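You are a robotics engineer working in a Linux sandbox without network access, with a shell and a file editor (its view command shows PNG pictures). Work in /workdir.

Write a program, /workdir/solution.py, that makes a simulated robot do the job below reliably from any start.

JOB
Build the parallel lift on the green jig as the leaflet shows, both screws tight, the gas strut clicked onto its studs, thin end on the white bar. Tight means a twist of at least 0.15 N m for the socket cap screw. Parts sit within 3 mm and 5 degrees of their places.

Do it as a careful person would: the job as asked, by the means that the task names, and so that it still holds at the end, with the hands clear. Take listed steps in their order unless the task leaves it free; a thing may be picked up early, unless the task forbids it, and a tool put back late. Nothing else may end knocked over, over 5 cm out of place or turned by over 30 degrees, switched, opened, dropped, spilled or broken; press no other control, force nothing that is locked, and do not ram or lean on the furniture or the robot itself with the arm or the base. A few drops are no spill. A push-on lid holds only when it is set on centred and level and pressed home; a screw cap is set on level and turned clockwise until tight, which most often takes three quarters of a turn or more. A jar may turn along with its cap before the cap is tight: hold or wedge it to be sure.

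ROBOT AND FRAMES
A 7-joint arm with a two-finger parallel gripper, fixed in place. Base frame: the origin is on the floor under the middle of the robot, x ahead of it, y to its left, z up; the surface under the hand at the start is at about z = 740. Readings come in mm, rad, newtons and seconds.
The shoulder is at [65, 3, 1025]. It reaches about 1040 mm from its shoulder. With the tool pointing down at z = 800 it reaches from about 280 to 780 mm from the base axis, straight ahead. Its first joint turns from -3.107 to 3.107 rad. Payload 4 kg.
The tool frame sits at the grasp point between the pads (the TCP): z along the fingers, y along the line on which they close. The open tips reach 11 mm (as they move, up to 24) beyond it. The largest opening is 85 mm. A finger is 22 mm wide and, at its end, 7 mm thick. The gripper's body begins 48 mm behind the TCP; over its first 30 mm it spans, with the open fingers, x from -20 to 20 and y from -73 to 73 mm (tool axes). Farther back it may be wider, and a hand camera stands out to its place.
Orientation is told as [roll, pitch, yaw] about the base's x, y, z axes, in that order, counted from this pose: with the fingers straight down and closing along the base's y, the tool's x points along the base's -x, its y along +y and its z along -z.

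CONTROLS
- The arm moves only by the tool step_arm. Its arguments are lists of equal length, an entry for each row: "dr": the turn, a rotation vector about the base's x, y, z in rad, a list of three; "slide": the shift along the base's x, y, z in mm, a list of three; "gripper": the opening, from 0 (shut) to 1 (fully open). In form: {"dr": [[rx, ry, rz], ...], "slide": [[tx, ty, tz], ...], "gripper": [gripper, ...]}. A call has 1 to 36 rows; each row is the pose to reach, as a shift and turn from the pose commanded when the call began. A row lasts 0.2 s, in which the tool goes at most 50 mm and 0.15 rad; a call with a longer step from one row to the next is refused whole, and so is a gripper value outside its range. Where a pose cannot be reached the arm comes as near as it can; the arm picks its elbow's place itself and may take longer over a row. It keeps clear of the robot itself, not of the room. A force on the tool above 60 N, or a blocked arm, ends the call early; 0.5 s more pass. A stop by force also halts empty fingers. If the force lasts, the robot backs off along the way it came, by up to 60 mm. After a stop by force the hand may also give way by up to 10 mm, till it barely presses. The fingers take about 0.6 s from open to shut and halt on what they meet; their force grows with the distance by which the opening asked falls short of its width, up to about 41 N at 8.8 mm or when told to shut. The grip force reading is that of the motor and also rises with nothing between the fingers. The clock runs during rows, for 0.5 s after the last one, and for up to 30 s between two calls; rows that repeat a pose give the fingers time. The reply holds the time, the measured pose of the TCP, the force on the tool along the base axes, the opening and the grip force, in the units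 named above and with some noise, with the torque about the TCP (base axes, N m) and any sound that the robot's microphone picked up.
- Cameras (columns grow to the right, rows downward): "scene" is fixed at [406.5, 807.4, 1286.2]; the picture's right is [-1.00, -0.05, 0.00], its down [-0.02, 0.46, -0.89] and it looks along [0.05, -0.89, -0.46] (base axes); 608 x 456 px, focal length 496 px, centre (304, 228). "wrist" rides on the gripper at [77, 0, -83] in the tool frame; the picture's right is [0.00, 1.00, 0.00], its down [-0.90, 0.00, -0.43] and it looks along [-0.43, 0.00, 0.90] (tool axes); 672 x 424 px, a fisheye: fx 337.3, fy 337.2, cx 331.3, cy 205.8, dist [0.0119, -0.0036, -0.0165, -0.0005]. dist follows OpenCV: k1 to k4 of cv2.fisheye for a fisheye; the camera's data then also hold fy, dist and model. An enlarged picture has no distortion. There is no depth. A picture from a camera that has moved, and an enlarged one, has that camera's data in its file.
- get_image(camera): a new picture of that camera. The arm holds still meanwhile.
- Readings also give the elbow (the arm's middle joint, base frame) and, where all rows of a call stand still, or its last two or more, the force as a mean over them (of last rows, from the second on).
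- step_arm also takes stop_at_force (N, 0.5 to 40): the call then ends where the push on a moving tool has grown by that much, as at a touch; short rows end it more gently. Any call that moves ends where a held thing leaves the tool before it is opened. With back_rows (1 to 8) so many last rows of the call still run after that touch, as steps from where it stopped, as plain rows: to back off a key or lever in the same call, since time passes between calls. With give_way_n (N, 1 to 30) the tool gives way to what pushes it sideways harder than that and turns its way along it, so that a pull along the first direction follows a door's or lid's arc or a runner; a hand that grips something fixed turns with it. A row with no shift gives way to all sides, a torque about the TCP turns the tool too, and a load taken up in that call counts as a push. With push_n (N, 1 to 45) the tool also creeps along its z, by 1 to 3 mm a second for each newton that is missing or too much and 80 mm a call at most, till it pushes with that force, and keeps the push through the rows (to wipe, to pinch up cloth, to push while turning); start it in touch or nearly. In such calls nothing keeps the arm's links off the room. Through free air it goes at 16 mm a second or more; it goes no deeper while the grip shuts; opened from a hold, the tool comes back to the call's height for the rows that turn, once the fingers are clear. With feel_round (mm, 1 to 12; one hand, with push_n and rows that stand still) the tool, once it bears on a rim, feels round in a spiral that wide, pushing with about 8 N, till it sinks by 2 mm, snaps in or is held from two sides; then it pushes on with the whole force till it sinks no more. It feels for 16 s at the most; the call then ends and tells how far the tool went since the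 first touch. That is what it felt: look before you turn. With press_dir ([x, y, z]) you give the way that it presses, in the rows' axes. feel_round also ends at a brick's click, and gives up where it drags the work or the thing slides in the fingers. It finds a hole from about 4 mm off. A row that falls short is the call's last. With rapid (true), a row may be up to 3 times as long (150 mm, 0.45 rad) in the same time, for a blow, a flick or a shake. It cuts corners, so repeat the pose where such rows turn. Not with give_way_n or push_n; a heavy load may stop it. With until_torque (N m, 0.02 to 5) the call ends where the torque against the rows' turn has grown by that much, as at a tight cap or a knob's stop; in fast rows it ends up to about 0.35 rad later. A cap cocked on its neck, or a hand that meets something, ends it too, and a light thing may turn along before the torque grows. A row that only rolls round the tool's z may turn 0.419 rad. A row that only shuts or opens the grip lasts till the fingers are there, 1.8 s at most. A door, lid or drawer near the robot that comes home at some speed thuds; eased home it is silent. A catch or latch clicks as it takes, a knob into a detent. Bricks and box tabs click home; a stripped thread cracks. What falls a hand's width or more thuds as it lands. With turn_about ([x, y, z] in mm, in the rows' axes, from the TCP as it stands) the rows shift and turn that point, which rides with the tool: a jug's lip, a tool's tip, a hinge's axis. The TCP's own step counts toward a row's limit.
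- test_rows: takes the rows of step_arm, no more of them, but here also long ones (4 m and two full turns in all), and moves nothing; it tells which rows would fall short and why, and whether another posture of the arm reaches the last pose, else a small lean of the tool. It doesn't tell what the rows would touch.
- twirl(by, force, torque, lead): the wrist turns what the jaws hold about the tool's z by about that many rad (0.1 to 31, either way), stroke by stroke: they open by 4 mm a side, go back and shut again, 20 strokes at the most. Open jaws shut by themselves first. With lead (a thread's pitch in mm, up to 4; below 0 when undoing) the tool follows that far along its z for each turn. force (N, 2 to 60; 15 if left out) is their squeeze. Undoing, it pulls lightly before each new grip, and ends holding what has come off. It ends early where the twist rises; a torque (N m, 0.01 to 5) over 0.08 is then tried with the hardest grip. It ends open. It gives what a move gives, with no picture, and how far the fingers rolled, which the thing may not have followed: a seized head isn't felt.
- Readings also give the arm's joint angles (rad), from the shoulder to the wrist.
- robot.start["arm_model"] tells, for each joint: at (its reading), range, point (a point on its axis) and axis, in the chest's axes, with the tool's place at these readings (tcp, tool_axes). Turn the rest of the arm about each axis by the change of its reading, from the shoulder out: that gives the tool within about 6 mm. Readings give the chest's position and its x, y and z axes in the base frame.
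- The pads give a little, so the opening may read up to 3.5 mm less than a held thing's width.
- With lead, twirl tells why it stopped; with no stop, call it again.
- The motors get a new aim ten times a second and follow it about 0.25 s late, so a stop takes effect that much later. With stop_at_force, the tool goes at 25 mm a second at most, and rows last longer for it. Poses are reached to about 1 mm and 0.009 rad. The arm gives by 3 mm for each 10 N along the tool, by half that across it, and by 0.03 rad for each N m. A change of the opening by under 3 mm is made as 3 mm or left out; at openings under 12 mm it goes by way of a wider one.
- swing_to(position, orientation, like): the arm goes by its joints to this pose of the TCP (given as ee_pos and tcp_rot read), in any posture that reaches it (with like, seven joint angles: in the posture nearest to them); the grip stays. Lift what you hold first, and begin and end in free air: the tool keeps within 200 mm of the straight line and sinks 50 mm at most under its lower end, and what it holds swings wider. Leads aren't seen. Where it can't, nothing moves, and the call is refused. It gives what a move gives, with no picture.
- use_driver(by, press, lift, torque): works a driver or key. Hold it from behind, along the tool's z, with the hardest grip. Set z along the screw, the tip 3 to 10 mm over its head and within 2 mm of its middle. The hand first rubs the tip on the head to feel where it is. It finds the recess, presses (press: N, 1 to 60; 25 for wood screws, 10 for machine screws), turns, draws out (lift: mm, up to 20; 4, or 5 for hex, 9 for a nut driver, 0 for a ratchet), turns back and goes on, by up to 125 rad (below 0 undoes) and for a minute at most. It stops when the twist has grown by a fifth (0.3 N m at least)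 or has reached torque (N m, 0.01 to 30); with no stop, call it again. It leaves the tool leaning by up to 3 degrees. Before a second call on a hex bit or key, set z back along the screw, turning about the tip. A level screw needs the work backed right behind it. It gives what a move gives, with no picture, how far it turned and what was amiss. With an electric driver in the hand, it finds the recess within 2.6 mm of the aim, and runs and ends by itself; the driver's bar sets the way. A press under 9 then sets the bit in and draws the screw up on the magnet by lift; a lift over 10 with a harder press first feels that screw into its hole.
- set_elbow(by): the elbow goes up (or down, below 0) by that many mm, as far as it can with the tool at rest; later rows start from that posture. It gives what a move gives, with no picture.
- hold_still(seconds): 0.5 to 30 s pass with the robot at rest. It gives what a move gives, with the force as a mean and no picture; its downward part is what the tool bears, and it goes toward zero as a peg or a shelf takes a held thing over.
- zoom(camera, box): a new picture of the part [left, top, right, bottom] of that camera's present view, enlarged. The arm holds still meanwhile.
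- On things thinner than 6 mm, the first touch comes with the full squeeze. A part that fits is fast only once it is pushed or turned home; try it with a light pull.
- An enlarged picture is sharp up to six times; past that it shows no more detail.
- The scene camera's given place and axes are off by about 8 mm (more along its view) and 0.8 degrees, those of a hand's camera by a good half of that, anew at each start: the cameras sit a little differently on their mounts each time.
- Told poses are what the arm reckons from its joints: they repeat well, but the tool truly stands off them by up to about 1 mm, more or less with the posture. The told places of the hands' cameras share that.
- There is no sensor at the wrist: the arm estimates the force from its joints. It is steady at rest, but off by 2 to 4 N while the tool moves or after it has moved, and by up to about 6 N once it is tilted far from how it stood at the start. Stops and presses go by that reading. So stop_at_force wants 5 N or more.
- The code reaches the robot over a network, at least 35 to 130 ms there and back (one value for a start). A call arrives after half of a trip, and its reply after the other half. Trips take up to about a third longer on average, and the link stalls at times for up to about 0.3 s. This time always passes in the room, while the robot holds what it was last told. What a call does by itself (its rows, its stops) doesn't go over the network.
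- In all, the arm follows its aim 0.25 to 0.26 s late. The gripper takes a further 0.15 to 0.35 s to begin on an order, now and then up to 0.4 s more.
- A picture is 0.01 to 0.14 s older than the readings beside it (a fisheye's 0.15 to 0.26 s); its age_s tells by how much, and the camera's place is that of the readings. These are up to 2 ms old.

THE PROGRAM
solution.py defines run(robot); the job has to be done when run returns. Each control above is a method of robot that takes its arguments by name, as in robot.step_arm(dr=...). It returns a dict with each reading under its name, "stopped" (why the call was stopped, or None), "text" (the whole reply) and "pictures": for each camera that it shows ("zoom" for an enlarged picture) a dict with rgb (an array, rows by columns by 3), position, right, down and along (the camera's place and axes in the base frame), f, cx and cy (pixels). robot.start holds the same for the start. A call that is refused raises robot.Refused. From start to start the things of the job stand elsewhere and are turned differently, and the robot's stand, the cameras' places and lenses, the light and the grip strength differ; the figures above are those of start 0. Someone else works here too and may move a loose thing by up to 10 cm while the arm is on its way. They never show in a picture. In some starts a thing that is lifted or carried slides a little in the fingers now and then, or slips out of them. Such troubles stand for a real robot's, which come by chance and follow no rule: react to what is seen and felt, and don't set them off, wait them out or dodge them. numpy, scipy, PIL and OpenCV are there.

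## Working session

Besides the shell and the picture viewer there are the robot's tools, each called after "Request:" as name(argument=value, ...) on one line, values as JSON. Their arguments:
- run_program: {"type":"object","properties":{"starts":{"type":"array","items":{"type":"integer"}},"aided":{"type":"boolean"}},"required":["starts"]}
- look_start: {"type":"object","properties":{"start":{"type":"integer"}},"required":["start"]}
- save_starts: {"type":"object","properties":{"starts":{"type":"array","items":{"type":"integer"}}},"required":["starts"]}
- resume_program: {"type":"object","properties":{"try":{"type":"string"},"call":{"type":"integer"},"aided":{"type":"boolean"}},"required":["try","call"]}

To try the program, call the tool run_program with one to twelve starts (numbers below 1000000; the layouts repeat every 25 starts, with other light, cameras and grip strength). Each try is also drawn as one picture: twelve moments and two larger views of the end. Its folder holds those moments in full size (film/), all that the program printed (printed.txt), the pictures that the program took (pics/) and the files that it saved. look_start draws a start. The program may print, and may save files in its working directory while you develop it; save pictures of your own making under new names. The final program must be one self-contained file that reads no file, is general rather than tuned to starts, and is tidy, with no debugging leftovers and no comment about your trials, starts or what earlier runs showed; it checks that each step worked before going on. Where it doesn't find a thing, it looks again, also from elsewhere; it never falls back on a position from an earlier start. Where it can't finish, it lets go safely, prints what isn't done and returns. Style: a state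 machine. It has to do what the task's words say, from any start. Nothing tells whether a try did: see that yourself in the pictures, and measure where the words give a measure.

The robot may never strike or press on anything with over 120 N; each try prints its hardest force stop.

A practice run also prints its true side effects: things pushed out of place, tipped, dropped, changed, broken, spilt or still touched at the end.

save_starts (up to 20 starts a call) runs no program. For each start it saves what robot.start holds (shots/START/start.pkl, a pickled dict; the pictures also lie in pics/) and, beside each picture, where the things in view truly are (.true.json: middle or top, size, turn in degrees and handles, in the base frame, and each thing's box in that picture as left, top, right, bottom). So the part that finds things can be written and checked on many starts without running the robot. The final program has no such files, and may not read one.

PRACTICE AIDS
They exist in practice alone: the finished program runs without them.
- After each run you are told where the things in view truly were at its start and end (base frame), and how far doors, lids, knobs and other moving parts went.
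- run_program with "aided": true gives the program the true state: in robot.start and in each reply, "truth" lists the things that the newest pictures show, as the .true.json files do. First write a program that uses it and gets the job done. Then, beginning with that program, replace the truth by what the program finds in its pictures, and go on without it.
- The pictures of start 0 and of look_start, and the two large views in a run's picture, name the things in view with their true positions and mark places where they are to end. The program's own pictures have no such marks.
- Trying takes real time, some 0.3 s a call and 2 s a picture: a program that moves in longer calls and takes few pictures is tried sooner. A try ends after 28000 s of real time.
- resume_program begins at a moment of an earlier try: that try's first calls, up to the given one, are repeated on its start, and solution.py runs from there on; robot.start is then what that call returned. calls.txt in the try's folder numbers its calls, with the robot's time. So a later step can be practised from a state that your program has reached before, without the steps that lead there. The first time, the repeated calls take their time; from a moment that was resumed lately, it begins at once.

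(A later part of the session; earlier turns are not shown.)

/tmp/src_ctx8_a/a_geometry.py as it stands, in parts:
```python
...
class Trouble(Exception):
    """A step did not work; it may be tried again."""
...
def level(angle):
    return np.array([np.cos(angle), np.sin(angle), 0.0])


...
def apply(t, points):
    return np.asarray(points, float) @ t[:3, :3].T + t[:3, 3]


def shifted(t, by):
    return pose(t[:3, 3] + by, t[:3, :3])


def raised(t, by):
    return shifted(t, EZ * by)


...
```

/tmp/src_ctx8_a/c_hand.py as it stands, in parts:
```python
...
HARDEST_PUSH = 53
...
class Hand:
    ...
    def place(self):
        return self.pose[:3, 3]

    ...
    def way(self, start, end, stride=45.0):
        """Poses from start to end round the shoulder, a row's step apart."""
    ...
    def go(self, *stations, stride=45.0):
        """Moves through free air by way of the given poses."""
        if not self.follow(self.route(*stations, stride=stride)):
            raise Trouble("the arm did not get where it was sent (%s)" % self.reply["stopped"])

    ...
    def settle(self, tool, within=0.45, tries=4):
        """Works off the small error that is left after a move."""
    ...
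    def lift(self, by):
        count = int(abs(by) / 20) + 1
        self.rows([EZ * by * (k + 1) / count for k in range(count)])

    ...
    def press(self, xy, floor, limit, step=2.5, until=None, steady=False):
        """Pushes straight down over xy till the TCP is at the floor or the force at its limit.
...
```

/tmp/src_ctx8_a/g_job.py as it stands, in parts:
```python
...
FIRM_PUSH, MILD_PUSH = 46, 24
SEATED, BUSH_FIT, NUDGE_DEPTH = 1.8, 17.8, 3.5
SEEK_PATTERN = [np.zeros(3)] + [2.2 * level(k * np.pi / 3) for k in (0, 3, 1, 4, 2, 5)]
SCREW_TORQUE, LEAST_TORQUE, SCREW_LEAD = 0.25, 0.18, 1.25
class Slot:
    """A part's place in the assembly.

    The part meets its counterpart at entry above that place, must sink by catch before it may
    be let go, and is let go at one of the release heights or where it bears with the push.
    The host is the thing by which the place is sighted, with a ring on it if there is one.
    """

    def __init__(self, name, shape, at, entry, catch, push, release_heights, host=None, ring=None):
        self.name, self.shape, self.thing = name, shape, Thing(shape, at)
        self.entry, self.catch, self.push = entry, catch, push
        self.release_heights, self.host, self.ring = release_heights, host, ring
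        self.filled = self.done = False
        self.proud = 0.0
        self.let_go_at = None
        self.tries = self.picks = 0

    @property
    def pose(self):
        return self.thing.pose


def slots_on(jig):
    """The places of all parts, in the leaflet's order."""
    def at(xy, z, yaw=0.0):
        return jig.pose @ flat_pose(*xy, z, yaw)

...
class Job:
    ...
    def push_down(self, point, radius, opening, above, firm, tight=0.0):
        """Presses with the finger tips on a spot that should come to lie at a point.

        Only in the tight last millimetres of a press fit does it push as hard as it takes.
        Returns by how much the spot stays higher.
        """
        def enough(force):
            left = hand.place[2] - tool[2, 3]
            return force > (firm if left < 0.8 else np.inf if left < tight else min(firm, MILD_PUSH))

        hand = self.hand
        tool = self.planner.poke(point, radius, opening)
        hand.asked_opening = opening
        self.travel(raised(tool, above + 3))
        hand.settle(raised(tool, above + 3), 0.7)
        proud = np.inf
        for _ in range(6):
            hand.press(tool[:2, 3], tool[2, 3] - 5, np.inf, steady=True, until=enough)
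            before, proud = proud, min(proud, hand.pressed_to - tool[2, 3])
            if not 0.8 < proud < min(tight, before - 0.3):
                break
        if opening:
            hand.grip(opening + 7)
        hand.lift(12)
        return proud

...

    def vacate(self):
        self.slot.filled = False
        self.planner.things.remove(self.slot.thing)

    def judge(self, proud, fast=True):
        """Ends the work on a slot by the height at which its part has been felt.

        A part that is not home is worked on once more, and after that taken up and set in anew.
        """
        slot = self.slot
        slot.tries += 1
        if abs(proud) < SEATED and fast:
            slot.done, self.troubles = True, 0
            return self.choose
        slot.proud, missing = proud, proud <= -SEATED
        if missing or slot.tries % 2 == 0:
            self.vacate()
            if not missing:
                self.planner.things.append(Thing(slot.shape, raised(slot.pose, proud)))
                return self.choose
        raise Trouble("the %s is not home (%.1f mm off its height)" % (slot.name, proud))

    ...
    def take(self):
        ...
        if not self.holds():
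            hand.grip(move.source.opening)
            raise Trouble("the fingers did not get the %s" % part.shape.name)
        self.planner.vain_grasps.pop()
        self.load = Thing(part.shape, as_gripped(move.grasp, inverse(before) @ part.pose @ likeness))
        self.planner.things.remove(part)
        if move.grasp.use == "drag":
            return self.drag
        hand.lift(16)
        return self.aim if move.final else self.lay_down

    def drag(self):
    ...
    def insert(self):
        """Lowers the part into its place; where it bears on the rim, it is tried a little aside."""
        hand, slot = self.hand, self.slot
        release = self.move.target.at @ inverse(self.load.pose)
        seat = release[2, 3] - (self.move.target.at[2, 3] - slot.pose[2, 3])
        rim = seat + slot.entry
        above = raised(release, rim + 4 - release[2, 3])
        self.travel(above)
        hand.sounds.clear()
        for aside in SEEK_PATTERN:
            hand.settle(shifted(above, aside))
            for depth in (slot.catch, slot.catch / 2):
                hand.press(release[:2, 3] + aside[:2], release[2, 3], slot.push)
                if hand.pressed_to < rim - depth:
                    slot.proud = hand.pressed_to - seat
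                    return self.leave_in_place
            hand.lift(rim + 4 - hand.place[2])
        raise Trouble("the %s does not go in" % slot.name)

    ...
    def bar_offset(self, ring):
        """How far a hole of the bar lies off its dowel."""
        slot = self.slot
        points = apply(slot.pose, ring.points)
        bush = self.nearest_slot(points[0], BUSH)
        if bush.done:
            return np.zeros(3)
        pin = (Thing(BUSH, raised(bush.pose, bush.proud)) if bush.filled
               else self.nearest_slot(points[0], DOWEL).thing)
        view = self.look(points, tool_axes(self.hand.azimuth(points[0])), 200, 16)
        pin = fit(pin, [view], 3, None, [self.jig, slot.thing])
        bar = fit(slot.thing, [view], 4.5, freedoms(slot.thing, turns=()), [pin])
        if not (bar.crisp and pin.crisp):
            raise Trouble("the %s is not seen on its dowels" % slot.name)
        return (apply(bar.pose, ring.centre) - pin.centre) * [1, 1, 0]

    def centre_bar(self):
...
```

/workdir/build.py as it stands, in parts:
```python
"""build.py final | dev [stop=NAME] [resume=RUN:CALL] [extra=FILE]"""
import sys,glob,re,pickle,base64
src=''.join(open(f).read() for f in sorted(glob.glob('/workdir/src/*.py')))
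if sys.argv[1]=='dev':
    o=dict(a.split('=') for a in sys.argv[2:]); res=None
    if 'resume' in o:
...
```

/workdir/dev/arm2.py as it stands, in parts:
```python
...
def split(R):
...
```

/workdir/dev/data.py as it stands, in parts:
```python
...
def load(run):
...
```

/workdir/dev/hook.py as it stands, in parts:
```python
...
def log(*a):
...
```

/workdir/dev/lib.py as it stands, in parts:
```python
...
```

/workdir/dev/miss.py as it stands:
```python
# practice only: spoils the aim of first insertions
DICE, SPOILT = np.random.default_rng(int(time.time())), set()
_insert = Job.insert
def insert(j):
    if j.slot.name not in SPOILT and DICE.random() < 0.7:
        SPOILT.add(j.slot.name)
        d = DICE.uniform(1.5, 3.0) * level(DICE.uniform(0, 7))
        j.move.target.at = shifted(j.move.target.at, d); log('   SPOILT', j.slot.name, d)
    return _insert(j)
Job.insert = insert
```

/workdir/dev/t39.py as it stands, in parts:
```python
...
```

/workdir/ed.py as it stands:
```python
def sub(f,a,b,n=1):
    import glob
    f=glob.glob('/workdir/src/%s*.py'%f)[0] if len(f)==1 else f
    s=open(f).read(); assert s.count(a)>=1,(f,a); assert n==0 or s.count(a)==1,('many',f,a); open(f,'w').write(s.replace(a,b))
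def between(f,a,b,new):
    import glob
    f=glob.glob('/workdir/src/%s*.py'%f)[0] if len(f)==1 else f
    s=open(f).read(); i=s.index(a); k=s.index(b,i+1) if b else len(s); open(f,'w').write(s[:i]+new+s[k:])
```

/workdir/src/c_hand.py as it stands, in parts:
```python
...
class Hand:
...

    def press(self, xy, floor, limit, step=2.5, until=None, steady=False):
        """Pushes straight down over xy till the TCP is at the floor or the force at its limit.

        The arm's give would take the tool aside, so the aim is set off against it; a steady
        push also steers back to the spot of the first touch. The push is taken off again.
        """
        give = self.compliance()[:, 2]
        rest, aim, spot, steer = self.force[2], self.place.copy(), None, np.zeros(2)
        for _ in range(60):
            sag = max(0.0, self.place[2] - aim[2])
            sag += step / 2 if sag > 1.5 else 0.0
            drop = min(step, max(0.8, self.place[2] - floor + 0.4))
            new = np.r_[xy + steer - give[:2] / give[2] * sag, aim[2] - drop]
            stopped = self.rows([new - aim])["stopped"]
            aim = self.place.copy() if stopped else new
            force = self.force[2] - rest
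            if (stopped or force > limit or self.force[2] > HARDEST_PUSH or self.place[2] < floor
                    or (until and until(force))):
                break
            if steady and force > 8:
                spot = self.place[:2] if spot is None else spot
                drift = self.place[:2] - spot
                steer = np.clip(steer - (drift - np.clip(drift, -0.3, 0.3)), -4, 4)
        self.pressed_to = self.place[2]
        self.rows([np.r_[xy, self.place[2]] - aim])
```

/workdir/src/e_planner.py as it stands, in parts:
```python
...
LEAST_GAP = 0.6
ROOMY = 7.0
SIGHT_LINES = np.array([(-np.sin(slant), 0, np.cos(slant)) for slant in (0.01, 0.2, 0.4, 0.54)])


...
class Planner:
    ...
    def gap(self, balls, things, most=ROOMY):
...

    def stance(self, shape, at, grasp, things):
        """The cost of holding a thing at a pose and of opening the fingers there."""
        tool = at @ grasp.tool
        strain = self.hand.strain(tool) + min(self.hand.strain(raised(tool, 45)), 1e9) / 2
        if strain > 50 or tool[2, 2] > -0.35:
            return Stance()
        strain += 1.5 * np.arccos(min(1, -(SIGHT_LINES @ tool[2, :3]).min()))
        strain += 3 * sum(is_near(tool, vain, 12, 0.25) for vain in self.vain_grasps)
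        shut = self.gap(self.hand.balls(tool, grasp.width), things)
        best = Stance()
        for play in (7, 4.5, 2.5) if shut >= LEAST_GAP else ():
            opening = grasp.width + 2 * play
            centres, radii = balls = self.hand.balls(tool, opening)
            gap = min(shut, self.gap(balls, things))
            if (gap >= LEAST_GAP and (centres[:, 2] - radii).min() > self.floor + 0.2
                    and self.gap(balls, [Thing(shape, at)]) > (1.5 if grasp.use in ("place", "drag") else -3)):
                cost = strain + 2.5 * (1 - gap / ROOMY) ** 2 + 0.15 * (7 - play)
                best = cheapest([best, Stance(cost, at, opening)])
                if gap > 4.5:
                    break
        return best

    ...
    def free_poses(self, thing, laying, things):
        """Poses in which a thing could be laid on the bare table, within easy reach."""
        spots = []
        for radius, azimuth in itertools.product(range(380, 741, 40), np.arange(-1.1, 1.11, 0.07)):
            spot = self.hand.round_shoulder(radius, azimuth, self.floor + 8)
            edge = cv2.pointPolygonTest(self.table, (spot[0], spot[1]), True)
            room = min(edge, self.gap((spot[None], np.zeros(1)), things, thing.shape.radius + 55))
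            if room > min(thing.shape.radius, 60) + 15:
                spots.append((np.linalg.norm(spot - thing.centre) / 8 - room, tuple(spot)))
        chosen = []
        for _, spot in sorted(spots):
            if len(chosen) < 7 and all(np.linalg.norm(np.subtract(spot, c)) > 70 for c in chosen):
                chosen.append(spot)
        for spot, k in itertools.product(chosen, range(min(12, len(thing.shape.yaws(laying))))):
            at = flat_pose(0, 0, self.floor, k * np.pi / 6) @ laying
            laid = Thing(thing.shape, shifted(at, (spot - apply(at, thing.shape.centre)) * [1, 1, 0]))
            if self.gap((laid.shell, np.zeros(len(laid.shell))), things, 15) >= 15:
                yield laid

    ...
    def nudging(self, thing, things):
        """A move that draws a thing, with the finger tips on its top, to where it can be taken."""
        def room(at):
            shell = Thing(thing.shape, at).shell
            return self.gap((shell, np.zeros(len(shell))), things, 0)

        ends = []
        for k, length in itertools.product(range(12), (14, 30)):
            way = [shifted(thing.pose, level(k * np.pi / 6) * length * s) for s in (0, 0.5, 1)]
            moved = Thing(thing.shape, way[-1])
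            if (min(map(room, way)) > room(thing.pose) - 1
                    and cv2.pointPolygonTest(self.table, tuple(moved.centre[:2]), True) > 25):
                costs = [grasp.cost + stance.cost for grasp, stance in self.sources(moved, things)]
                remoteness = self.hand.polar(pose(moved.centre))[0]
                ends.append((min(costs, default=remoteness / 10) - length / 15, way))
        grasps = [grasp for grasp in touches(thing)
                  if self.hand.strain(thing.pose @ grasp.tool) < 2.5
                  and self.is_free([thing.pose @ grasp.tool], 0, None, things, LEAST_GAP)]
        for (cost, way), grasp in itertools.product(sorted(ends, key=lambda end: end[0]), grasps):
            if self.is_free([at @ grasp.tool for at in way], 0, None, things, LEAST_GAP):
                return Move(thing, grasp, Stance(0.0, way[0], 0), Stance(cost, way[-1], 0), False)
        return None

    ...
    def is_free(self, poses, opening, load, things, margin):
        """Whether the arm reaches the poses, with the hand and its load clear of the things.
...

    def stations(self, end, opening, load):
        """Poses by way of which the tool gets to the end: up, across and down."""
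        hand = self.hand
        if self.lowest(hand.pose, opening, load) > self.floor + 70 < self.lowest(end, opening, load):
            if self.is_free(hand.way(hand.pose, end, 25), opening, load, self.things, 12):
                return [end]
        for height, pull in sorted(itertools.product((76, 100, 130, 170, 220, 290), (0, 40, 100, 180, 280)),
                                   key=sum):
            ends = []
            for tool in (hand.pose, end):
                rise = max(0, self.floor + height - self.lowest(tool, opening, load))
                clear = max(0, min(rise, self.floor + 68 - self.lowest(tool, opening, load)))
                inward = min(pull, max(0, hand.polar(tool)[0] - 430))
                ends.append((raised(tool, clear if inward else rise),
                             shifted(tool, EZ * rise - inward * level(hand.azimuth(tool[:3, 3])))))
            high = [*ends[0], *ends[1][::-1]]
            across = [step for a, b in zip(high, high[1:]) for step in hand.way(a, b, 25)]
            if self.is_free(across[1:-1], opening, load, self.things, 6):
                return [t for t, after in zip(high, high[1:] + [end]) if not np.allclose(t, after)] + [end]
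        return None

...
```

View /workdir/runs/042_start58/film.png

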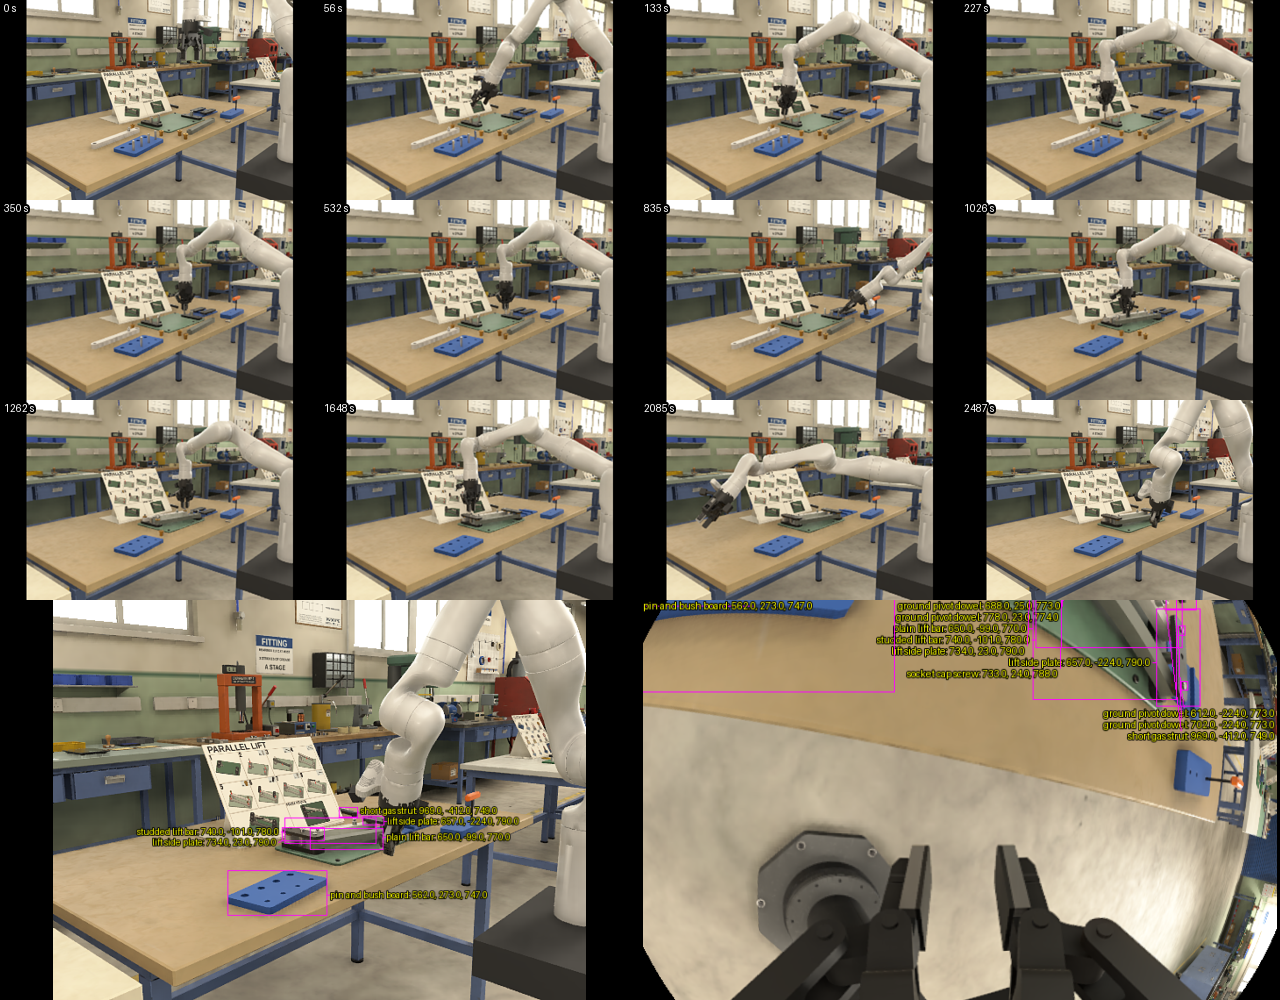

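```bash
cd /workdir && cat > dev/t41.py <<'E'
"""drops: height, and how far the part went"""
import glob,re,sys,pickle,numpy as np
W={'dowel':'pivot dowel','bush':'flanged bush','screw':'cap screw','plate':'lift side plate','strut':'strut','plain':'plain','white':'studded'}
for f in sorted(glob.glob('/workdir/runs/0[234]*/log.txt')):
    run=f.split('/')[-2]
    if int(run[:3])<28 or run[:3] in ('039','040','041'): continue
    L=open(f).read().split('\n'); D=None; kind=None
    for i,l in enumerate(L):
        if l.startswith('   move'): kind=l.split()[1]; frm=np.array(re.search(r'\[(.*?)\]',l)[1].split(),float)
        if l.startswith('== '): state=l.split()[1]
        if l.startswith('   #') and 'held thing left' in l and state in ('aim','lay_down','take','insert','drag','recover'):
            D=D or pickle.load(open(f.replace('log.txt','data.pkl'),'rb'))
            c=int(l.split()[0][1:]); p=np.array(re.search(r'pos \[(.*?)\]',l)[1].split(),float)
            before={tuple(t['centre']) for e in D['pics'] if e['call']<c and not e['load'] for t in e['truth'] if W[kind] in t['name']}
            after=[(tuple(t['centre']),t['tilt']) for e in D['pics'] if c<e['call']<c+24 for t in e['truth'] if W[kind] in t['name'] and 'board' not in t['name']]
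            new=[a for a in after if all(np.linalg.norm(np.subtract(a[0],b))>2.5 for b in before)]
            print(run,kind,state,re.search(r'row \d+',l)[0],'from',frm.round()[:2],'stop',p.round(),'->',new[-1] if new else None,'d %.0f'%np.linalg.norm(np.subtract(new[-1][0],p)[:2]) if new else '')
E
python dev/t41.py | cut -c1-150
```

```text
030_start12 plain aim row 1 from [ 446. -133.] stop [ 447. -133.  790.] -> ((451.0, -132.0, 750.0), 0) d 4
030_start7 dowel aim row 7 from [506.  98.] stop [557. -58. 866.] -> ((572.0, 9.0, 745.0), 90) d 69
033_start13 plain aim row 9 from [323. 135.] stop [452. 103. 842.] -> ((450.0, 99.0, 770.0), 0) d 4
034_start9 dowel aim row 12 from [438. 320.] stop [532. 101. 864.] -> ((506.0, 79.0, 753.0), 90) d 34
035_start26 bush take row 1 from [519.  49.] stop [518.  49. 797.] -> ((499.0, 0.0, 752.0), 180) d 53
035_start26 bush aim row 1 from [519.  49.] stop [519.  49. 820.] -> ((499.0, 0.0, 752.0), 180) d 53
035_start31 plate aim row 4 from [ 597. -491.] stop [ 610. -468.  846.] -> ((600.0, -497.0, 760.0), 0) d 31
035_start33 screw recover row 1 from [ 592. -318.] stop [ 649. -242.  843.] -> ((657.0, -224.0, 795.0), 0) d 19
035_start33 screw aim row 2 from [ 656. -224.] stop [ 642. -228.  868.] -> None 
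036_start26 white aim row 4 from [665. 247.] stop [668. 241. 867.] -> ((646.0, 248.0, 760.0), 0) d 23
036_start31 dowel aim row 16 from [515. 137.] stop [ 600. -214.  865.] -> ((603.0, -157.0, 773.0), 0) d 57
036_start31 plain aim row 20 from [ 442. -185.] stop [ 565. -163.  842.] -> ((551.0, -178.0, 758.0), 0) d 21
037_start35 dowel aim row 20 from [449. 317.] stop [ 546. -150.  865.] -> ((558.0, -74.0, 753.0), 90) d 77
037_start35 dowel lay_down row 3 from [559. -75.] stop [571. -60. 841.] -> None 
038_start27 dowel aim row 17 from [486. 249.] stop [ 577. -126.  865.] -> ((475.0, -69.0, 745.0), 90) d 117
038_start27 dowel aim row 30 from [749. 113.] stop [ 523. -238.  878.] -> ((487.0, -167.0, 753.0), 90) d 79
038_start27 white aim row 3 from [518.  39.] stop [525.  33. 843.] -> ((519.0, 33.0, 760.0), 0) d 6
038_start53 dowel insert row 8 from [518. 256.] stop [639.  73. 814.] -> ((601.0, 75.0, 760.0), 107) d 38
038_start53 bush aim row 15 from [606. 467.] stop [683. 130. 876.] -> ((765.0, 141.0, 752.0), 180) d 82
038_start53 screw aim row 5 from [ 758. -250.] stop [ 744. -241.  846.] -> ((739.0, -293.0, 745.0), 81) d 52
038_start61 plain aim row 5 from [ 432. -294.] stop [ 461. -298.  843.] -> None 
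038_start63 dowel aim row 6 from [315. 366.] stop [361. 288. 866.] -> ((341.0, 277.0, 745.0), 90) d 23
042_start56 dowel lay_down row 14 from [ 832. -197.] stop [796.  76. 842.] -> ((804.0, 56.0, 745.0), 90) d 22
042_start56 dowel aim row 7 from [804.  56.] stop [763. -34. 849.] -> ((800.0, -19.0, 745.0), 90) d 40
042_start56 screw aim row 34 from [ 547. -420.] stop [ 542. -329.  882.] -> ((573.0, -364.0, 745.0), 81) d 47
042_start56 strut aim row 6 from [ 775. -419.] stop [ 770. -393.  845.] -> ((773.0, -393.0, 749.0), 0) d 3
042_start58 dowel lay_down row 29 from [523. 344.] stop [496. 441. 832.] -> ((518.0, 460.0, 745.0), 90) d 29
042_start58 screw aim row 8 from [ 470. -297.] stop [ 514. -251.  852.] -> ((-48.0, -155.0, 51.0), 81) d 570
```

```bash
cd /workdir && cat > dev/t42.py <<'E'
"""distance from the table's edge of round parts when taken, and of the hand while aiming"""
import glob,re,sys,pickle,numpy as np,cv2
S=[];A=[]
for f in sorted(glob.glob('/workdir/runs/0[34]*/log.txt')):
    run=f.split('/')[-2]
    if run[:3] not in ('030','033','034','037','038','042'): continue
    D=pickle.load(open(f.replace('log.txt','data.pkl'),'rb'))
    if not D['snaps']: continue
    T=D['snaps'][min(D['snaps'])]['table']; e=lambda p: cv2.pointPolygonTest(T,(float(p[0]),float(p[1])),True)
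    L=open(f).read().split('\n'); s=[]
    for i,l in enumerate(L):
        if l.startswith('   move'): kind=l.split()[1]; frm=np.array(re.search(r'\[(.*?)\]',l)[1].split(),float)
        if l.startswith('== take') and kind in('dowel','bush','screw'): s.append(e(frm))
    for p in D['pics']:
        if p['load'] and p['load'][0] in('dowel','bush','screw'): A.append(e(p['load'][1][:3,3]))
    S+=s; print(run,'edge x %.0f'%T[:,0].min(),np.sort(s)[:7].round())
print(np.percentile(S,[5,10,20,30,50]),np.percentile(A,[0,1,5,10,20,50]))
E
python dev/t42.py | tail -14
```

```text
037_start39 edge x 448 [ 6. 12. 49. 53. 55. 58. 63.]
037_start44 edge x 400 [17. 28. 84. 88. 88. 88. 88.]
038_start27 edge x 348 [ 19.  22.  49.  53.  79. 113. 126.]
038_start42 edge x 300 [34. 36. 61. 86. 87. 87. 87.]
038_start53 edge x 400 [ 23.  24.  82. 112. 115. 118. 120.]
038_start61 edge x 348 [ 28.  77.  87.  99. 100. 100. 100.]
038_start63 edge x 252 [ 19.  63.  63.  63.  63.  90. 103.]
038_start65 edge x 348 [ 31.  96.  99. 104. 108. 123. 135.]
042_start54 edge x 396 [23. 29. 42. 79. 79. 80. 81.]
042_start56 edge x 396 [ 52.  96.  99. 106. 107. 112. 117.]
042_start58 edge x 448 [22. 29. 70. 75. 77. 83. 90.]
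042_start60 edge x 348 [ 58.  96. 100. 100. 104. 108. 149.]
[ 23.56550446  43.21843783  63.4579895   83.84199524 101.93000793] [ 97.67068481 101.09720795 106.66388092 109.14637077 159.28756104
 195.04821777]
```

```bash
cd /workdir && cat > /tmp/e2.py <<'E'
from ed import sub, between
sub('g','''        hand.sounds.clear()
        for aside in SEEK_PATTERN:
            hand.settle(shifted(above, aside))
            for depth in (slot.catch, slot.catch / 2):
                hand.press(release[:2, 3] + aside[:2], release[2, 3], slot.push)
                if hand.pressed_to < rim - depth:
                    slot.proud = hand.pressed_to - seat
                    return self.leave_in_place
            hand.lift(rim + 4 - hand.place[2])
''','''        hand.sounds.clear()
        for aside in SEEK_PATTERN:
            hand.settle(shifted(above, aside))
            hand.press(release[:2, 3] + aside[:2], release[2, 3],
                       lambda height: slot.push_at(rim - height))
            if hand.pressed_to < rim - slot.catch:
                slot.proud = hand.pressed_to - seat
                return self.leave_in_place
            hand.lift(rim + 4 - hand.place[2])
''')
sub('g','''    @property
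    def pose(self):
        return self.thing.pose

''','''    @property
    def pose(self):
        return self.thing.pose

    def push_at(self, depth):
        """On the rim the push is gentler, as the part would slide or tilt in the fingers."""
        return np.interp(depth, [0, self.catch], [max(7, 0.55 * self.push), self.push])

''')
sub('g','''SEEK_PATTERN = [np.zeros(3)] + [2.2 * level(k * np.pi / 3) for k in (0, 3, 1, 4, 2, 5)]''',
'''SEEK_PATTERN = [np.zeros(3)] * 2 + [2.2 * level(k * np.pi / 3) for k in (0, 3, 1, 4, 2, 5)]''')
# press: one limit, as a number or a function of the height
sub('c','''    def press(self, xy, floor, limit, step=2.5, until=None, steady=False):
        """Pushes straight down over xy till the TCP is at the floor or the force at its limit.

        The arm's give''','''    def press(self, xy, floor, limit, step=2.5, steady=False):
        """Pushes straight down over xy till the TCP is at the floor or the force at its limit.

        The limit is a force, or a function that gives one for each height of the TCP.
        The arm's give''')
sub('c','''            if (stopped or force > limit or self.force[2] > HARDEST_PUSH or self.place[2] < floor
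                    or (until and until(force))):
                break
''','''            allowed = limit(self.place[2]) if callable(limit) else limit
            if stopped or force > allowed or self.force[2] > HARDEST_PUSH or self.place[2] < floor:
                break
''')
sub('g','''        def enough(force):
            left = hand.place[2] - tool[2, 3]
            return force > (firm if left < 0.8 else np.inf if left < tight else min(firm, MILD_PUSH))
''','''        def limit(height):
            left = height - tool[2, 3]
            return firm if left < 0.8 else np.inf if left < tight else min(firm, MILD_PUSH)
''')
sub('g','''tool[2, 3] - 5, np.inf, steady=True, until=enough)''','''tool[2, 3] - 5, limit, steady=True)''')
# vacate any slot
sub('g','''    def vacate(self):
        self.slot.filled = False
        self.planner.things.remove(self.slot.thing)
''','''    def vacate(self, slot):
        slot.filled = False
        self.planner.things.remove(slot.thing)
''')
s=open('/workdir/src/g_job.py').read().replace('self.vacate()','self.vacate(slot)'); open('/workdir/src/g_job.py','w').write(s)
sub('g','''        if not (bar.crisp and pin.crisp):
            raise Trouble("the %s is not seen on its dowels" % slot.name)
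        return (apply(bar.pose, ring.centre) - pin.centre) * [1, 1, 0]
''','''        if bar.crisp and pin.crisp:
            return (apply(bar.pose, ring.centre) - pin.centre) * [1, 1, 0]
        if bush.filled and not pin.crisp:
            self.vacate(bush)
            raise Trouble("the %s is not on its dowel" % bush.name)
        if self.troubles < 3:
            raise Trouble("the %s is not seen on its dowels" % slot.name)
        return np.zeros(3)
''')
# away from the edge
sub('e','''    def stance(self, shape, at, grasp, things):''','''    def from_edge(self, point):
        """How far inside the table's edge a point is."""
        return cv2.pointPolygonTest(self.table, (point[0], point[1]), True)

    def stance(self, shape, at, grasp, things):''')
sub('e','''            edge = cv2.pointPolygonTest(self.table, (spot[0], spot[1]), True)
            room = min(edge, self.gap((spot[None], np.zeros(1)), things, thing.shape.radius + 55))
''','''            room = min(self.from_edge(spot) - 25,
                       self.gap((spot[None], np.zeros(1)), things, thing.shape.radius + 55))
''')
sub('e','''            if (min(map(room, way)) > room(thing.pose) - 1
                    and cv2.pointPolygonTest(self.table, tuple(moved.centre[:2]), True) > 25):
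''','''            if min(map(room, way)) > room(thing.pose) - 1 and self.from_edge(moved.centre) > 25:
''')
sub('e','''    def stations(self, end, opening, load):''','''    def inland(self, load):
        """Poses by which a load that could roll gets away from the table's edge before it goes up."""
        hand, centre, options = self.hand, apply(self.hand.pose, load.centre), []
        for rise, length, k in itertools.product((1, 15, 30), (30, 55, 80), range(12)):
            shift, high = length * level(k * np.pi / 6), raised(hand.pose, rise)
            gain = min(INLAND, self.from_edge(centre + shift)) - self.from_edge(centre)
            if load.shape.round_about_z and gain > 15:
                options.append((rise + length / 10 - gain, [high, shifted(high, shift)]))
        for _, stations in sorted(options, key=lambda option: option[0]):
            if self.is_free(hand.way(*stations, 8), hand.opening, load, self.things, 5):
                return stations
        return []

    def stations(self, end, opening, load):''')
sub('e','''ROOMY = 7.0
''','''ROOMY = 7.0
INLAND = 100.0
''')
sub('g','''        hand.lift(16)
        return self.aim''','''        hand.lift(16)
        hand.go(*self.planner.inland(self.load), stride=20)
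        return self.aim''')
E
python /tmp/e2.py; grep -n "until\|vacate" src/*; cat dev/t8.py | head -50
```

```text
src/g_job.py:224:    def vacate(self, slot):
src/g_job.py:240:            self.vacate(slot)
src/g_job.py:551:        self.vacate(slot)
src/g_job.py:570:            self.vacate(bush)
src/g_job.py:624:            self.vacate(slot)
from lib import *
class R:
    Refused=KeyError
    def __init__(s,n): s.start=pickle.load(open(f'/workdir/shots/{n}/start.pkl','rb'))
SH={s.name: s for s in (JIG, DOWEL, BUSH, SCREW, PLAIN_BAR, WHITE_BAR, PLATE, STRUT, DOWEL_BOARD, PLATE_REST, KEY_BOARD, KEY, LEAFLET)}
C=pickle.load(open('cal.pkl','rb'))
for r in [RUNS[int(a)] for a in sys.argv[1]]:
    j=Job(R(r.split('start')[1])); W=[Thing(SH[n],p) for n,p in pickle.load(open(f'world_{r}.pkl','rb'))]
    j.jig=W[0]; j.jig.pose[2,3]=740; j.planner.things=W; j.slots=slots_on(j.jig)
    d=load(r); views_of(d,C[r][0]); j.planner.table=table_outline([e['view'] for e in d if e['tag']=='survey'],j.jig)
    print(r); n=0
    for slot in j.slots:
        j.slot=slot
        for _ in range(5):
            t0=time.time()
            try: m=j.plan()
            except Trouble as e: print('  ',slot.name,e); break
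            T=m.source.at@m.grasp.tool; U=m.target.at@m.grasp.tool
            lean=lambda T:np.arccos(-T[2,2])
            if m.cost>2.5 or not m.final or time.time()-t0>3: print('   %s: %s %s cost %.1f+%.1f+%.1f open %.0f %.0f r %.0f lean %.2f -> r %.0f lean %.2f  %.1fs'%(slot.name,m.thing.shape.name,'final' if m.final else 'drag' if m.grasp.use=='drag' else 'stage',m.grasp.cost,m.source.cost,m.target.cost,m.source.opening,m.target.opening,j.hand.polar(T)[0],lean(T),j.hand.polar(U)[0],lean(U),time.time()-t0))
            j.planner.things.remove(m.thing)
            if m.final: break
            j.planner.things.append(Thing(m.thing.shape,m.target.at))
        slot.filled=True; j.planner.things.append(slot.thing)
```

```bash
cd /workdir && python - <<'E'
from ed import sub
sub('e','hand.opening, load, self.things, 5):','hand.opening, load, self.things, 9):')
sub('/workdir/dev/miss.py','''DICE, SPOILT = np.random.default_rng(int(time.time())), set()''','''SPOILT = set()''')
sub('/workdir/dev/miss.py','''def insert(j):
''','''def insert(j):
    DICE = np.random.default_rng(int(abs(j.hand.force.sum()) * 1000) + j.robot.n)
''')
E
cd dev; (timeout 570 python t8.py 0123 > /tmp/o1 2>&1 & timeout 570 python t8.py 456 > /tmp/o2 2>&1; wait); cat /tmp/o1 /tmp/o2 | grep -v "final cost" | cut -c1-130
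```

```text
019_start13
020_start0
020_start1
   plate 2: plate stage cost 1.8+0.6+8.8 open 56 56 r 761 lean 0.33 -> r 657 lean 0.33  18.7s
   screw 1: screw stage cost 1.0+0.2+3.5 open 42 42 r 546 lean 0.00 -> r 540 lean 0.00  9.2s
   screw 2: screw stage cost 1.2+0.2+3.4 open 42 42 r 577 lean 0.00 -> r 535 lean 0.00  4.8s
020_start2
   screw 2: screw stage cost 1.8+0.1+3.4 open 42 42 r 534 lean 0.00 -> r 532 lean 0.00  4.8s
020_start4
   screw 2: screw stage cost 1.0+0.4+3.4 open 42 42 r 555 lean 0.00 -> r 500 lean 0.00  5.0s
020_start8
   screw 2: screw stage cost 0.3+0.9+3.5 open 22 27 r 713 lean 0.25 -> r 588 lean 0.25  4.2s
020_start14
   screw 2: screw stage cost 0.4+0.2+3.9 open 27 27 r 546 lean 0.15 -> r 510 lean 0.15  4.7s
```

```bash
cd /workdir && python build.py dev extra=dev/miss.py
```

```text
(no output)
```

Request:
run_program(starts=[81,83,85,64], aided=true)

```text
start 81: the program ran to its end; ended at 1810 s after 1057 calls; force stops 0; side effects: none; picture: runs/043_start81/film.png
truly, at the start (base frame, mm): ground pivot dowel middle [498.0, 285.0, 769.0], turned -83.0 degrees; flanged bush middle [585.0, 61.0, 753.0], turned -63.0 degrees; ground pivot dowel middle [504.0, 236.0, 769.0], turned -83.0 degrees; flanged bush middle [629.0, 57.0, 753.0], turned -2.0 degrees; ground pivot dowel middle [510.0, 186.0, 769.0], turned -83.0 degrees; flanged bush middle [504.0, 24.0, 753.0], turned -114.0 degrees; ground pivot dowel middle [515.0, 136.0, 769.0], turned -83.0 degrees; flanged bush middle [449.0, 21.0, 753.0], turned -99.0 degrees; plain lift bar middle [442.0, -184.0, 750.0], turned -86.0 degrees; studded lift bar middle [744.0, 242.0, 760.0], turned 49.0 degrees; lift side plate middle [597.0, -490.0, 760.0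], turned 3.0 degrees; lift side plate middle [669.0, -487.0, 760.0], turned 3.0 degrees; socket cap screw middle [546.0, -420.0, 745.0], turned 124.0 degrees; socket cap screw middle [491.0, -311.0, 745.0], turned 150.0 degrees; short gas strut middle [775.0, -420.0, 749.0], turned 94.0 degrees; t-handle hex key middle [482.0, -545.0, 795.0], turned -88.0 degrees
truly, at the end (base frame, mm): ground pivot dowel middle [562.0, -275.0, 773.0], turned -124.0 degrees; ground pivot dowel middle [638.0, -26.0, 773.0], turned -106.0 degrees; ground pivot dowel middle [728.0, -26.0, 773.0], turned -103.0 degrees; ground pivot dowel middle [652.0, -275.0, 773.0], turned -124.0 degrees; plain lift bar middle [600.0, -151.0, 770.0], turned 73.0 degrees; studded lift bar middle [690.0, -150.0, 780.0], turned -107.0 degrees; lift side plate middle [683.0, -26.0, 790.0], turned 90.0 degrees; lift side plate middle [606.0, -275.0, 790.0], turned 90.0 degrees; socket cap screw middle [607.0, -274.0, 788.0], turned 143.0 degrees; socket cap screw middle [683.0, -26.0, 788.0], turned 73.0 degrees; short gas strut middle [668.0, -145.0, 800.0], turned -90.0 degrees; pin and bush board middle [534.0, 214.0, 747.0], turned -83.0 degrees
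insert: the plate 1 does not go in
The lift is built.
VERDICT all in place

start 83: the program ran to its end; ended at 1814 s after 1041 calls; force stops 0; side effects: none; picture: runs/043_start83/film.png
truly, at the start (base frame, mm): ground pivot dowel middle [524.0, 343.0, 769.0], turned -81.0 degrees; flanged bush middle [765.0, 125.0, 753.0], turned 12.0 degrees; ground pivot dowel middle [531.0, 294.0, 769.0], turned -81.0 degrees; flanged bush middle [477.0, 74.0, 753.0], turned 118.0 degrees; ground pivot dowel middle [539.0, 244.0, 769.0], turned -81.0 degrees; flanged bush middle [588.0, 111.0, 753.0], turned 3.0 degrees; ground pivot dowel middle [546.0, 195.0, 769.0], turned -81.0 degrees; flanged bush middle [525.0, 54.0, 753.0], turned 90.0 degrees; plain lift bar middle [523.0, -127.0, 750.0], turned -83.0 degrees; studded lift bar middle [702.0, 275.0, 760.0], turned -84.0 degrees; lift side plate middle [646.0, -380.0, 760.0], turned 0.0 degrees; lift side plate middle [718.0, -381.0, 760.0], turned 0.0 degrees; socket cap screw middle [597.0, -467.0, 745.0], turned 127.0 degrees; socket cap screw middle [470.0, -298.0, 745.0], turned -54.0 degrees; short gas strut middle [969.0, -412.0, 749.0], turned -12.0 degrees; pin and bush board middle [563.0, 273.0, 747.0], turned -81.0 degrees
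truly, at the end (base frame, mm): ground pivot dowel middle [703.0, -224.0, 773.0], turned -147.0 degrees; ground pivot dowel middle [613.0, -225.0, 773.0], turned -125.0 degrees; ground pivot dowel middle [688.0, 24.0, 773.0], turned -104.0 degrees; ground pivot dowel middle [778.0, 24.0, 773.0], turned -104.0 degrees; plain lift bar middle [650.0, -100.0, 770.0], turned 73.0 degrees; studded lift bar middle [740.0, -100.0, 780.0], turned -107.0 degrees; lift side plate middle [733.0, 24.0, 790.0], turned 90.0 degrees; lift side plate middle [658.0, -225.0, 790.0], turned 91.0 degrees; socket cap screw middle [657.0, -224.0, 788.0], turned -128.0 degrees; socket cap screw middle [733.0, 24.0, 788.0], turned 113.0 degrees; short gas strut middle [718.0, -95.0, 800.0], turned -90.0 degrees
aim: the arm did not get where it was sent (stopped in row 18: the held thing left the tool; the commanded pose is now the measured one)
aim: the arm did not get where it was sent (stopped in row 5: the held thing left the tool; the commanded pose is now the measured one)
The lift is built.
VERDICT all in place

start 85: the program ran to its end; ended at 1557 s after 936 calls; force stops 0; side effects: none; picture: runs/043_start85/film.png
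truly, at the start (base frame, mm): ground pivot dowel middle [456.0, 417.0, 769.0], turned -94.0 degrees; flanged bush middle [497.0, 187.0, 753.0], turned 135.0 degrees; ground pivot dowel middle [452.0, 367.0, 769.0], turned -94.0 degrees; flanged bush middle [695.0, 133.0, 753.0], turned 17.0 degrees; ground pivot dowel middle [449.0, 317.0, 769.0], turned -94.0 degrees; flanged bush middle [406.0, 187.0, 753.0], turned -24.0 degrees; ground pivot dowel middle [445.0, 267.0, 769.0], turned -94.0 degrees; flanged bush middle [449.0, -1.0, 753.0], turned -10.0 degrees; plain lift bar middle [380.0, -15.0, 750.0], turned 97.0 degrees; studded lift bar middle [637.0, 312.0, 760.0], turned -111.0 degrees; lift side plate middle [539.0, -350.0, 760.0], turned 0.0 degrees; lift side plate middle [611.0, -350.0, 760.0], turned 0.0 degrees; socket cap screw middle [665.0, -285.0, 745.0], turned 151.0 degrees; socket cap screw middle [418.0, -239.0, 745.0], turned 151.0 degrees; short gas strut middle [731.0, -290.0, 749.0], turned -102.0 degrees; pin and bush board middle [478.0, 340.0, 747.0], turned -94.0 degrees
truly, at the end (base frame, mm): ground pivot dowel middle [678.0, 74.0, 773.0], turned -140.0 degrees; ground pivot dowel middle [588.0, 74.0, 773.0], turned -142.0 degrees; ground pivot dowel middle [602.0, -174.0, 773.0], turned -163.0 degrees; ground pivot dowel middle [512.0, -175.0, 773.0], turned -166.0 degrees; plain lift bar middle [550.0, -51.0, 770.0], turned -107.0 degrees; studded lift bar middle [640.0, -50.0, 780.0], turned -107.0 degrees; lift side plate middle [634.0, 74.0, 790.0], turned 90.0 degrees; lift side plate middle [556.0, -175.0, 790.0], turned 90.0 degrees; socket cap screw middle [557.0, -174.0, 788.0], turned 178.0 degrees; socket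 cap screw middle [633.0, 74.0, 788.0], turned 33.0 degrees; short gas strut middle [618.0, -45.0, 800.0], turned -90.0 degrees; t-handle hex key middle [415.0, -423.0, 795.0], turned -95.0 degrees; side plate rest middle [574.0, -350.0, 748.0], turned -90.0 degrees; screw and key board middle [419.0, -373.0, 751.0], turned -95.0 degrees
The lift is built.
VERDICT all in place

start 64: the program ran to its end; ended at 2117 s after 1240 calls; force stops 0; side effects: none; picture: runs/043_start64/film.png
truly, at the start (base frame, mm): ground pivot dowel middle [497.0, 376.0, 769.0], turned -85.0 degrees; flanged bush middle [553.0, 381.0, 756.0], turned -85.0 degrees; ground pivot dowel middle [502.0, 327.0, 769.0], turned -85.0 degrees; flanged bush middle [630.0, 174.0, 753.0], turned 14.0 degrees; ground pivot dowel middle [506.0, 277.0, 769.0], turned -85.0 degrees; flanged bush middle [503.0, 150.0, 753.0], turned 97.0 degrees; ground pivot dowel middle [511.0, 227.0, 769.0], turned -85.0 degrees; flanged bush middle [791.0, 291.0, 753.0], turned 47.0 degrees; plain lift bar middle [511.0, -46.0, 750.0], turned 92.0 degrees; studded lift bar middle [682.0, 349.0, 760.0], turned -85.0 degrees; lift side plate middle [623.0, -333.0, 760.0], turned -5.0 degrees; lift side plate middle [695.0, -338.0, 760.0], turned -5.0 degrees; socket cap screw middle [455.0, -235.0, 745.0], turned -109.0 degrees; socket cap screw middle [461.0, -358.0, 745.0], turned 175.0 degrees; short gas strut middle [869.0, -294.0, 749.0], turned 32.0 degrees; pin and bush board middle [532.0, 304.0, 747.0], turned -85.0 degrees
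truly, at the end (base frame, mm): ground pivot dowel middle [778.0, 74.0, 773.0], turned -126.0 degrees; ground pivot dowel middle [703.0, -174.0, 774.0], turned -146.0 degrees; ground pivot dowel middle [613.0, -174.0, 773.0], turned -128.0 degrees; ground pivot dowel middle [688.0, 74.0, 773.0], turned -101.0 degrees; plain lift bar middle [651.0, -50.0, 770.0], turned -107.0 degrees; studded lift bar middle [741.0, -50.0, 780.0], turned -107.0 degrees; lift side plate middle [733.0, 74.0, 790.0], turned 90.0 degrees; lift side plate middle [658.0, -174.0, 790.0], turned 90.0 degrees; socket cap screw middle [733.0, 74.0, 788.0], turned 142.0 degrees; socket cap screw middle [657.0, -174.0, 788.0], turned -96.0 degrees; short gas strut middle [718.0, -45.0, 800.0], turned -90.0 degrees; t-handle hex key middle [538.0, -419.0, 795.0], turned -91.0 degrees; screw and key board middle [539.0, -369.0, 751.0], turned -91.0 degrees
aim: the arm did not get where it was sent (stopped in row 9: the held thing left the tool; the commanded pose is now the measured one)
aim: the arm did not get where it was sent (stopped in row 5: the held thing left the tool; the commanded pose is now the measured one)
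inspect: the bush is not where it was seen
take: the fingers did not get the bush
insert: the screw 1 does not go in
The lift is built.
VERDICT all in place
```

```bash
cd /workdir; python dev/t39.py 043_start81 043_start83 043_start85 043_start64 | awk '{ if ($0 !~ /lifts 0/ || $0 !~ /tilt [0-2] \|/) print }' | cut -c1-170; python dev/t41.py | grep ^043 | cut -c1-150
```

```text
81 dowel 4 218 [-0.52  2.37  0.  ] lifts 5 Fz 24 [-0.57  0.46  0.63] tilt 0 -> [-0.77  0.11  0.63] tilt 1 | PUSHED proud 0.04
81 bush 1 435 [-1.69  1.19  0.  ] lifts 2 Fz 20 [-0.54  0.6  -0.52] tilt 0 -> [-0.98  0.35 -1.62] tilt 3 | PUSHED proud 0.20
81 bush 4 640 [0.97 1.79 0.  ] lifts 5 Fz 17 [-0.41  0.3  -0.87] tilt 0 -> [-0.27  0.92 -1.47] tilt 1 | PUSHED proud -0.00
81 plate 1 750 [ 1.89 -2.06  0.  ] lifts 8 Fz 11 [0.65 0.69 0.07] tilt 0 -> [ 0.67  0.29 -0.34] tilt 1 | !! insert Trouble('the plate 1 does not go in
83 dowel 3 197 [ 0.6  -1.73  0.  ] lifts 4 Fz 21 [-0.58 -0.24  0.31] tilt 0 -> [-0.59 -0.73 -0.09] tilt 1 | PUSHED proud 0.12
83 dowel 4 292 [ 1.5  -0.74  0.  ] lifts 1 Fz 18 [-0.44  0.2   0.43] tilt 0 -> [-0.93  0.3   0.73] tilt 1 | PUSHED proud -0.08
83 bush 1 462 [1.35 1.04 0.  ] lifts 0 Fz 15 [-0.92 -0.71  0.21] tilt 1 -> [-1.17 -0.2   0.55] tilt 3 | PUSHED proud 0.20
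83 screw 2 867 [ 2.04 -0.25  0.  ] lifts 1 Fz 8 [-1.   -0.02 -1.17] tilt 2 -> [-1.32 -0.22 -0.82] tilt 2 | PUSHED proud 0.32
83 strut after 960 [ 1.54 -2.    0.  ] lifts 3 Fz 8 [ 0.65  0.58 -0.67] tilt 0 -> [ 0.16  0.23 -1.26] tilt 0 | PUSHED proud -0.18
85 dowel 2 106 [-0.22 -1.61  0.  ] lifts 4 Fz 19 [ 1.17 -0.03  0.65] tilt 0 -> [ 0.43 -0.1  -0.05] tilt 3 | PUSHED proud 0.14
85 dowel 4 235 [1.78 0.95 0.  ] lifts 1 Fz 21 [ 1.28 -0.39 -0.37] tilt 0 -> [ 0.76 -0.48 -0.76] tilt 5 | PUSHED proud 0.34
85 bush 1 455 [2.37 0.79 0.  ] lifts 0 Fz 16 [ 0.65 -0.86 -0.27] tilt 0 -> [-0.34 -0.66 -0.58] tilt 3 | PUSHED proud 0.40
85 bush 4 631 [-1.22 -0.92  0.  ] lifts 0 Fz 16 [ 1.06 -0.11 -0.81] tilt 2 -> [ 0.32 -1.05 -1.1 ] tilt 3 | PUSHED proud 0.70
85 plate 1 693  lifts 2 Fz 10 [-0.37 -0.14 -0.45] tilt 0 -> [-1.03 -0.6  -0.14] tilt 1 | PUSHED proud 0.54
85 plate 2 744  lifts 1 Fz 8 [-1.07 -0.3  -0.43] tilt 0 -> [-0.95 -0.2  -0.53] tilt 0 | PUSHED proud 0.54
64 dowel 1 56 [1.21 2.64 0.  ] lifts 5 Fz 17 [-0.06  0.72  0.04] tilt 0 -> [-0.68 -0.38 -0.19] tilt 0 | PUSHED proud 0.50
64 dowel 2 163 [1.45 0.85 0.  ] lifts 0 Fz 21 [-0.71  0.02  0.62] tilt 0 -> [-0.91 -0.32 -0.59] tilt 4 | PUSHED proud 0.68
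64 dowel 3 232 [ 1.66 -0.22  0.  ] lifts 0 Fz 22 [-0.46  0.7  -1.1 ] tilt 0 -> [-2.28  0.68 -1.12] tilt 4 | PUSHED proud 0.58
64 dowel 4 291 [-1.63 -2.11  0.  ] lifts 2 Fz 21 [-1.    0.65  0.27] tilt 0 -> [-0.99  0.07  0.46] tilt 2 | PUSHED proud 0.08
64 bush 1 530 [-0.18 -2.59  0.  ] lifts 0 Fz 12 [ 0.65  0.59 -2.92] tilt 1 -> [-0.48  0.21 -2.53] tilt 3 | PUSHED proud -0.35
64 bush 2 594 [1.8  0.88 0.  ] lifts 0 Fz 19 [-0.51 -0.24 -0.31] tilt 0 -> [-0.55  0.53 -1.65] tilt 4 | PUSHED proud 0.74
64 bush 3 734 [-2.08  1.96  0.  ] lifts 2 Fz 11 [ 0.79 -0.12 -0.3 ] tilt 2 -> [ 0.31 -0.05 -1.24] tilt 2 | PUSHED proud 0.64
64 screw 1 1006 [ 2.4  -0.65  0.  ] lifts 1 Fz 13 [0.1  0.19 1.32] tilt 5 -> [-0.11 -0.09  0.78] tilt 6 | !! insert Trouble('the screw 1 does not go in
043_start64 bush aim row 9 from [631. 174.] stop [719.  76. 890.] -> ((692.0, 127.0, 750.0), 79) d 58
043_start64 bush aim row 5 from [553. 381.] stop [585. 332. 864.] -> ((549.0, 385.0, 761.0), 61) d 64
043_start83 dowel aim row 18 from [525. 343.] stop [671. -74. 866.] -> ((672.0, -15.0, 773.0), 0) d 59
043_start83 strut aim row 5 from [ 971. -413.] stop [ 879. -382.  865.] -> ((957.0, -415.0, 749.0), 0) d 84
```

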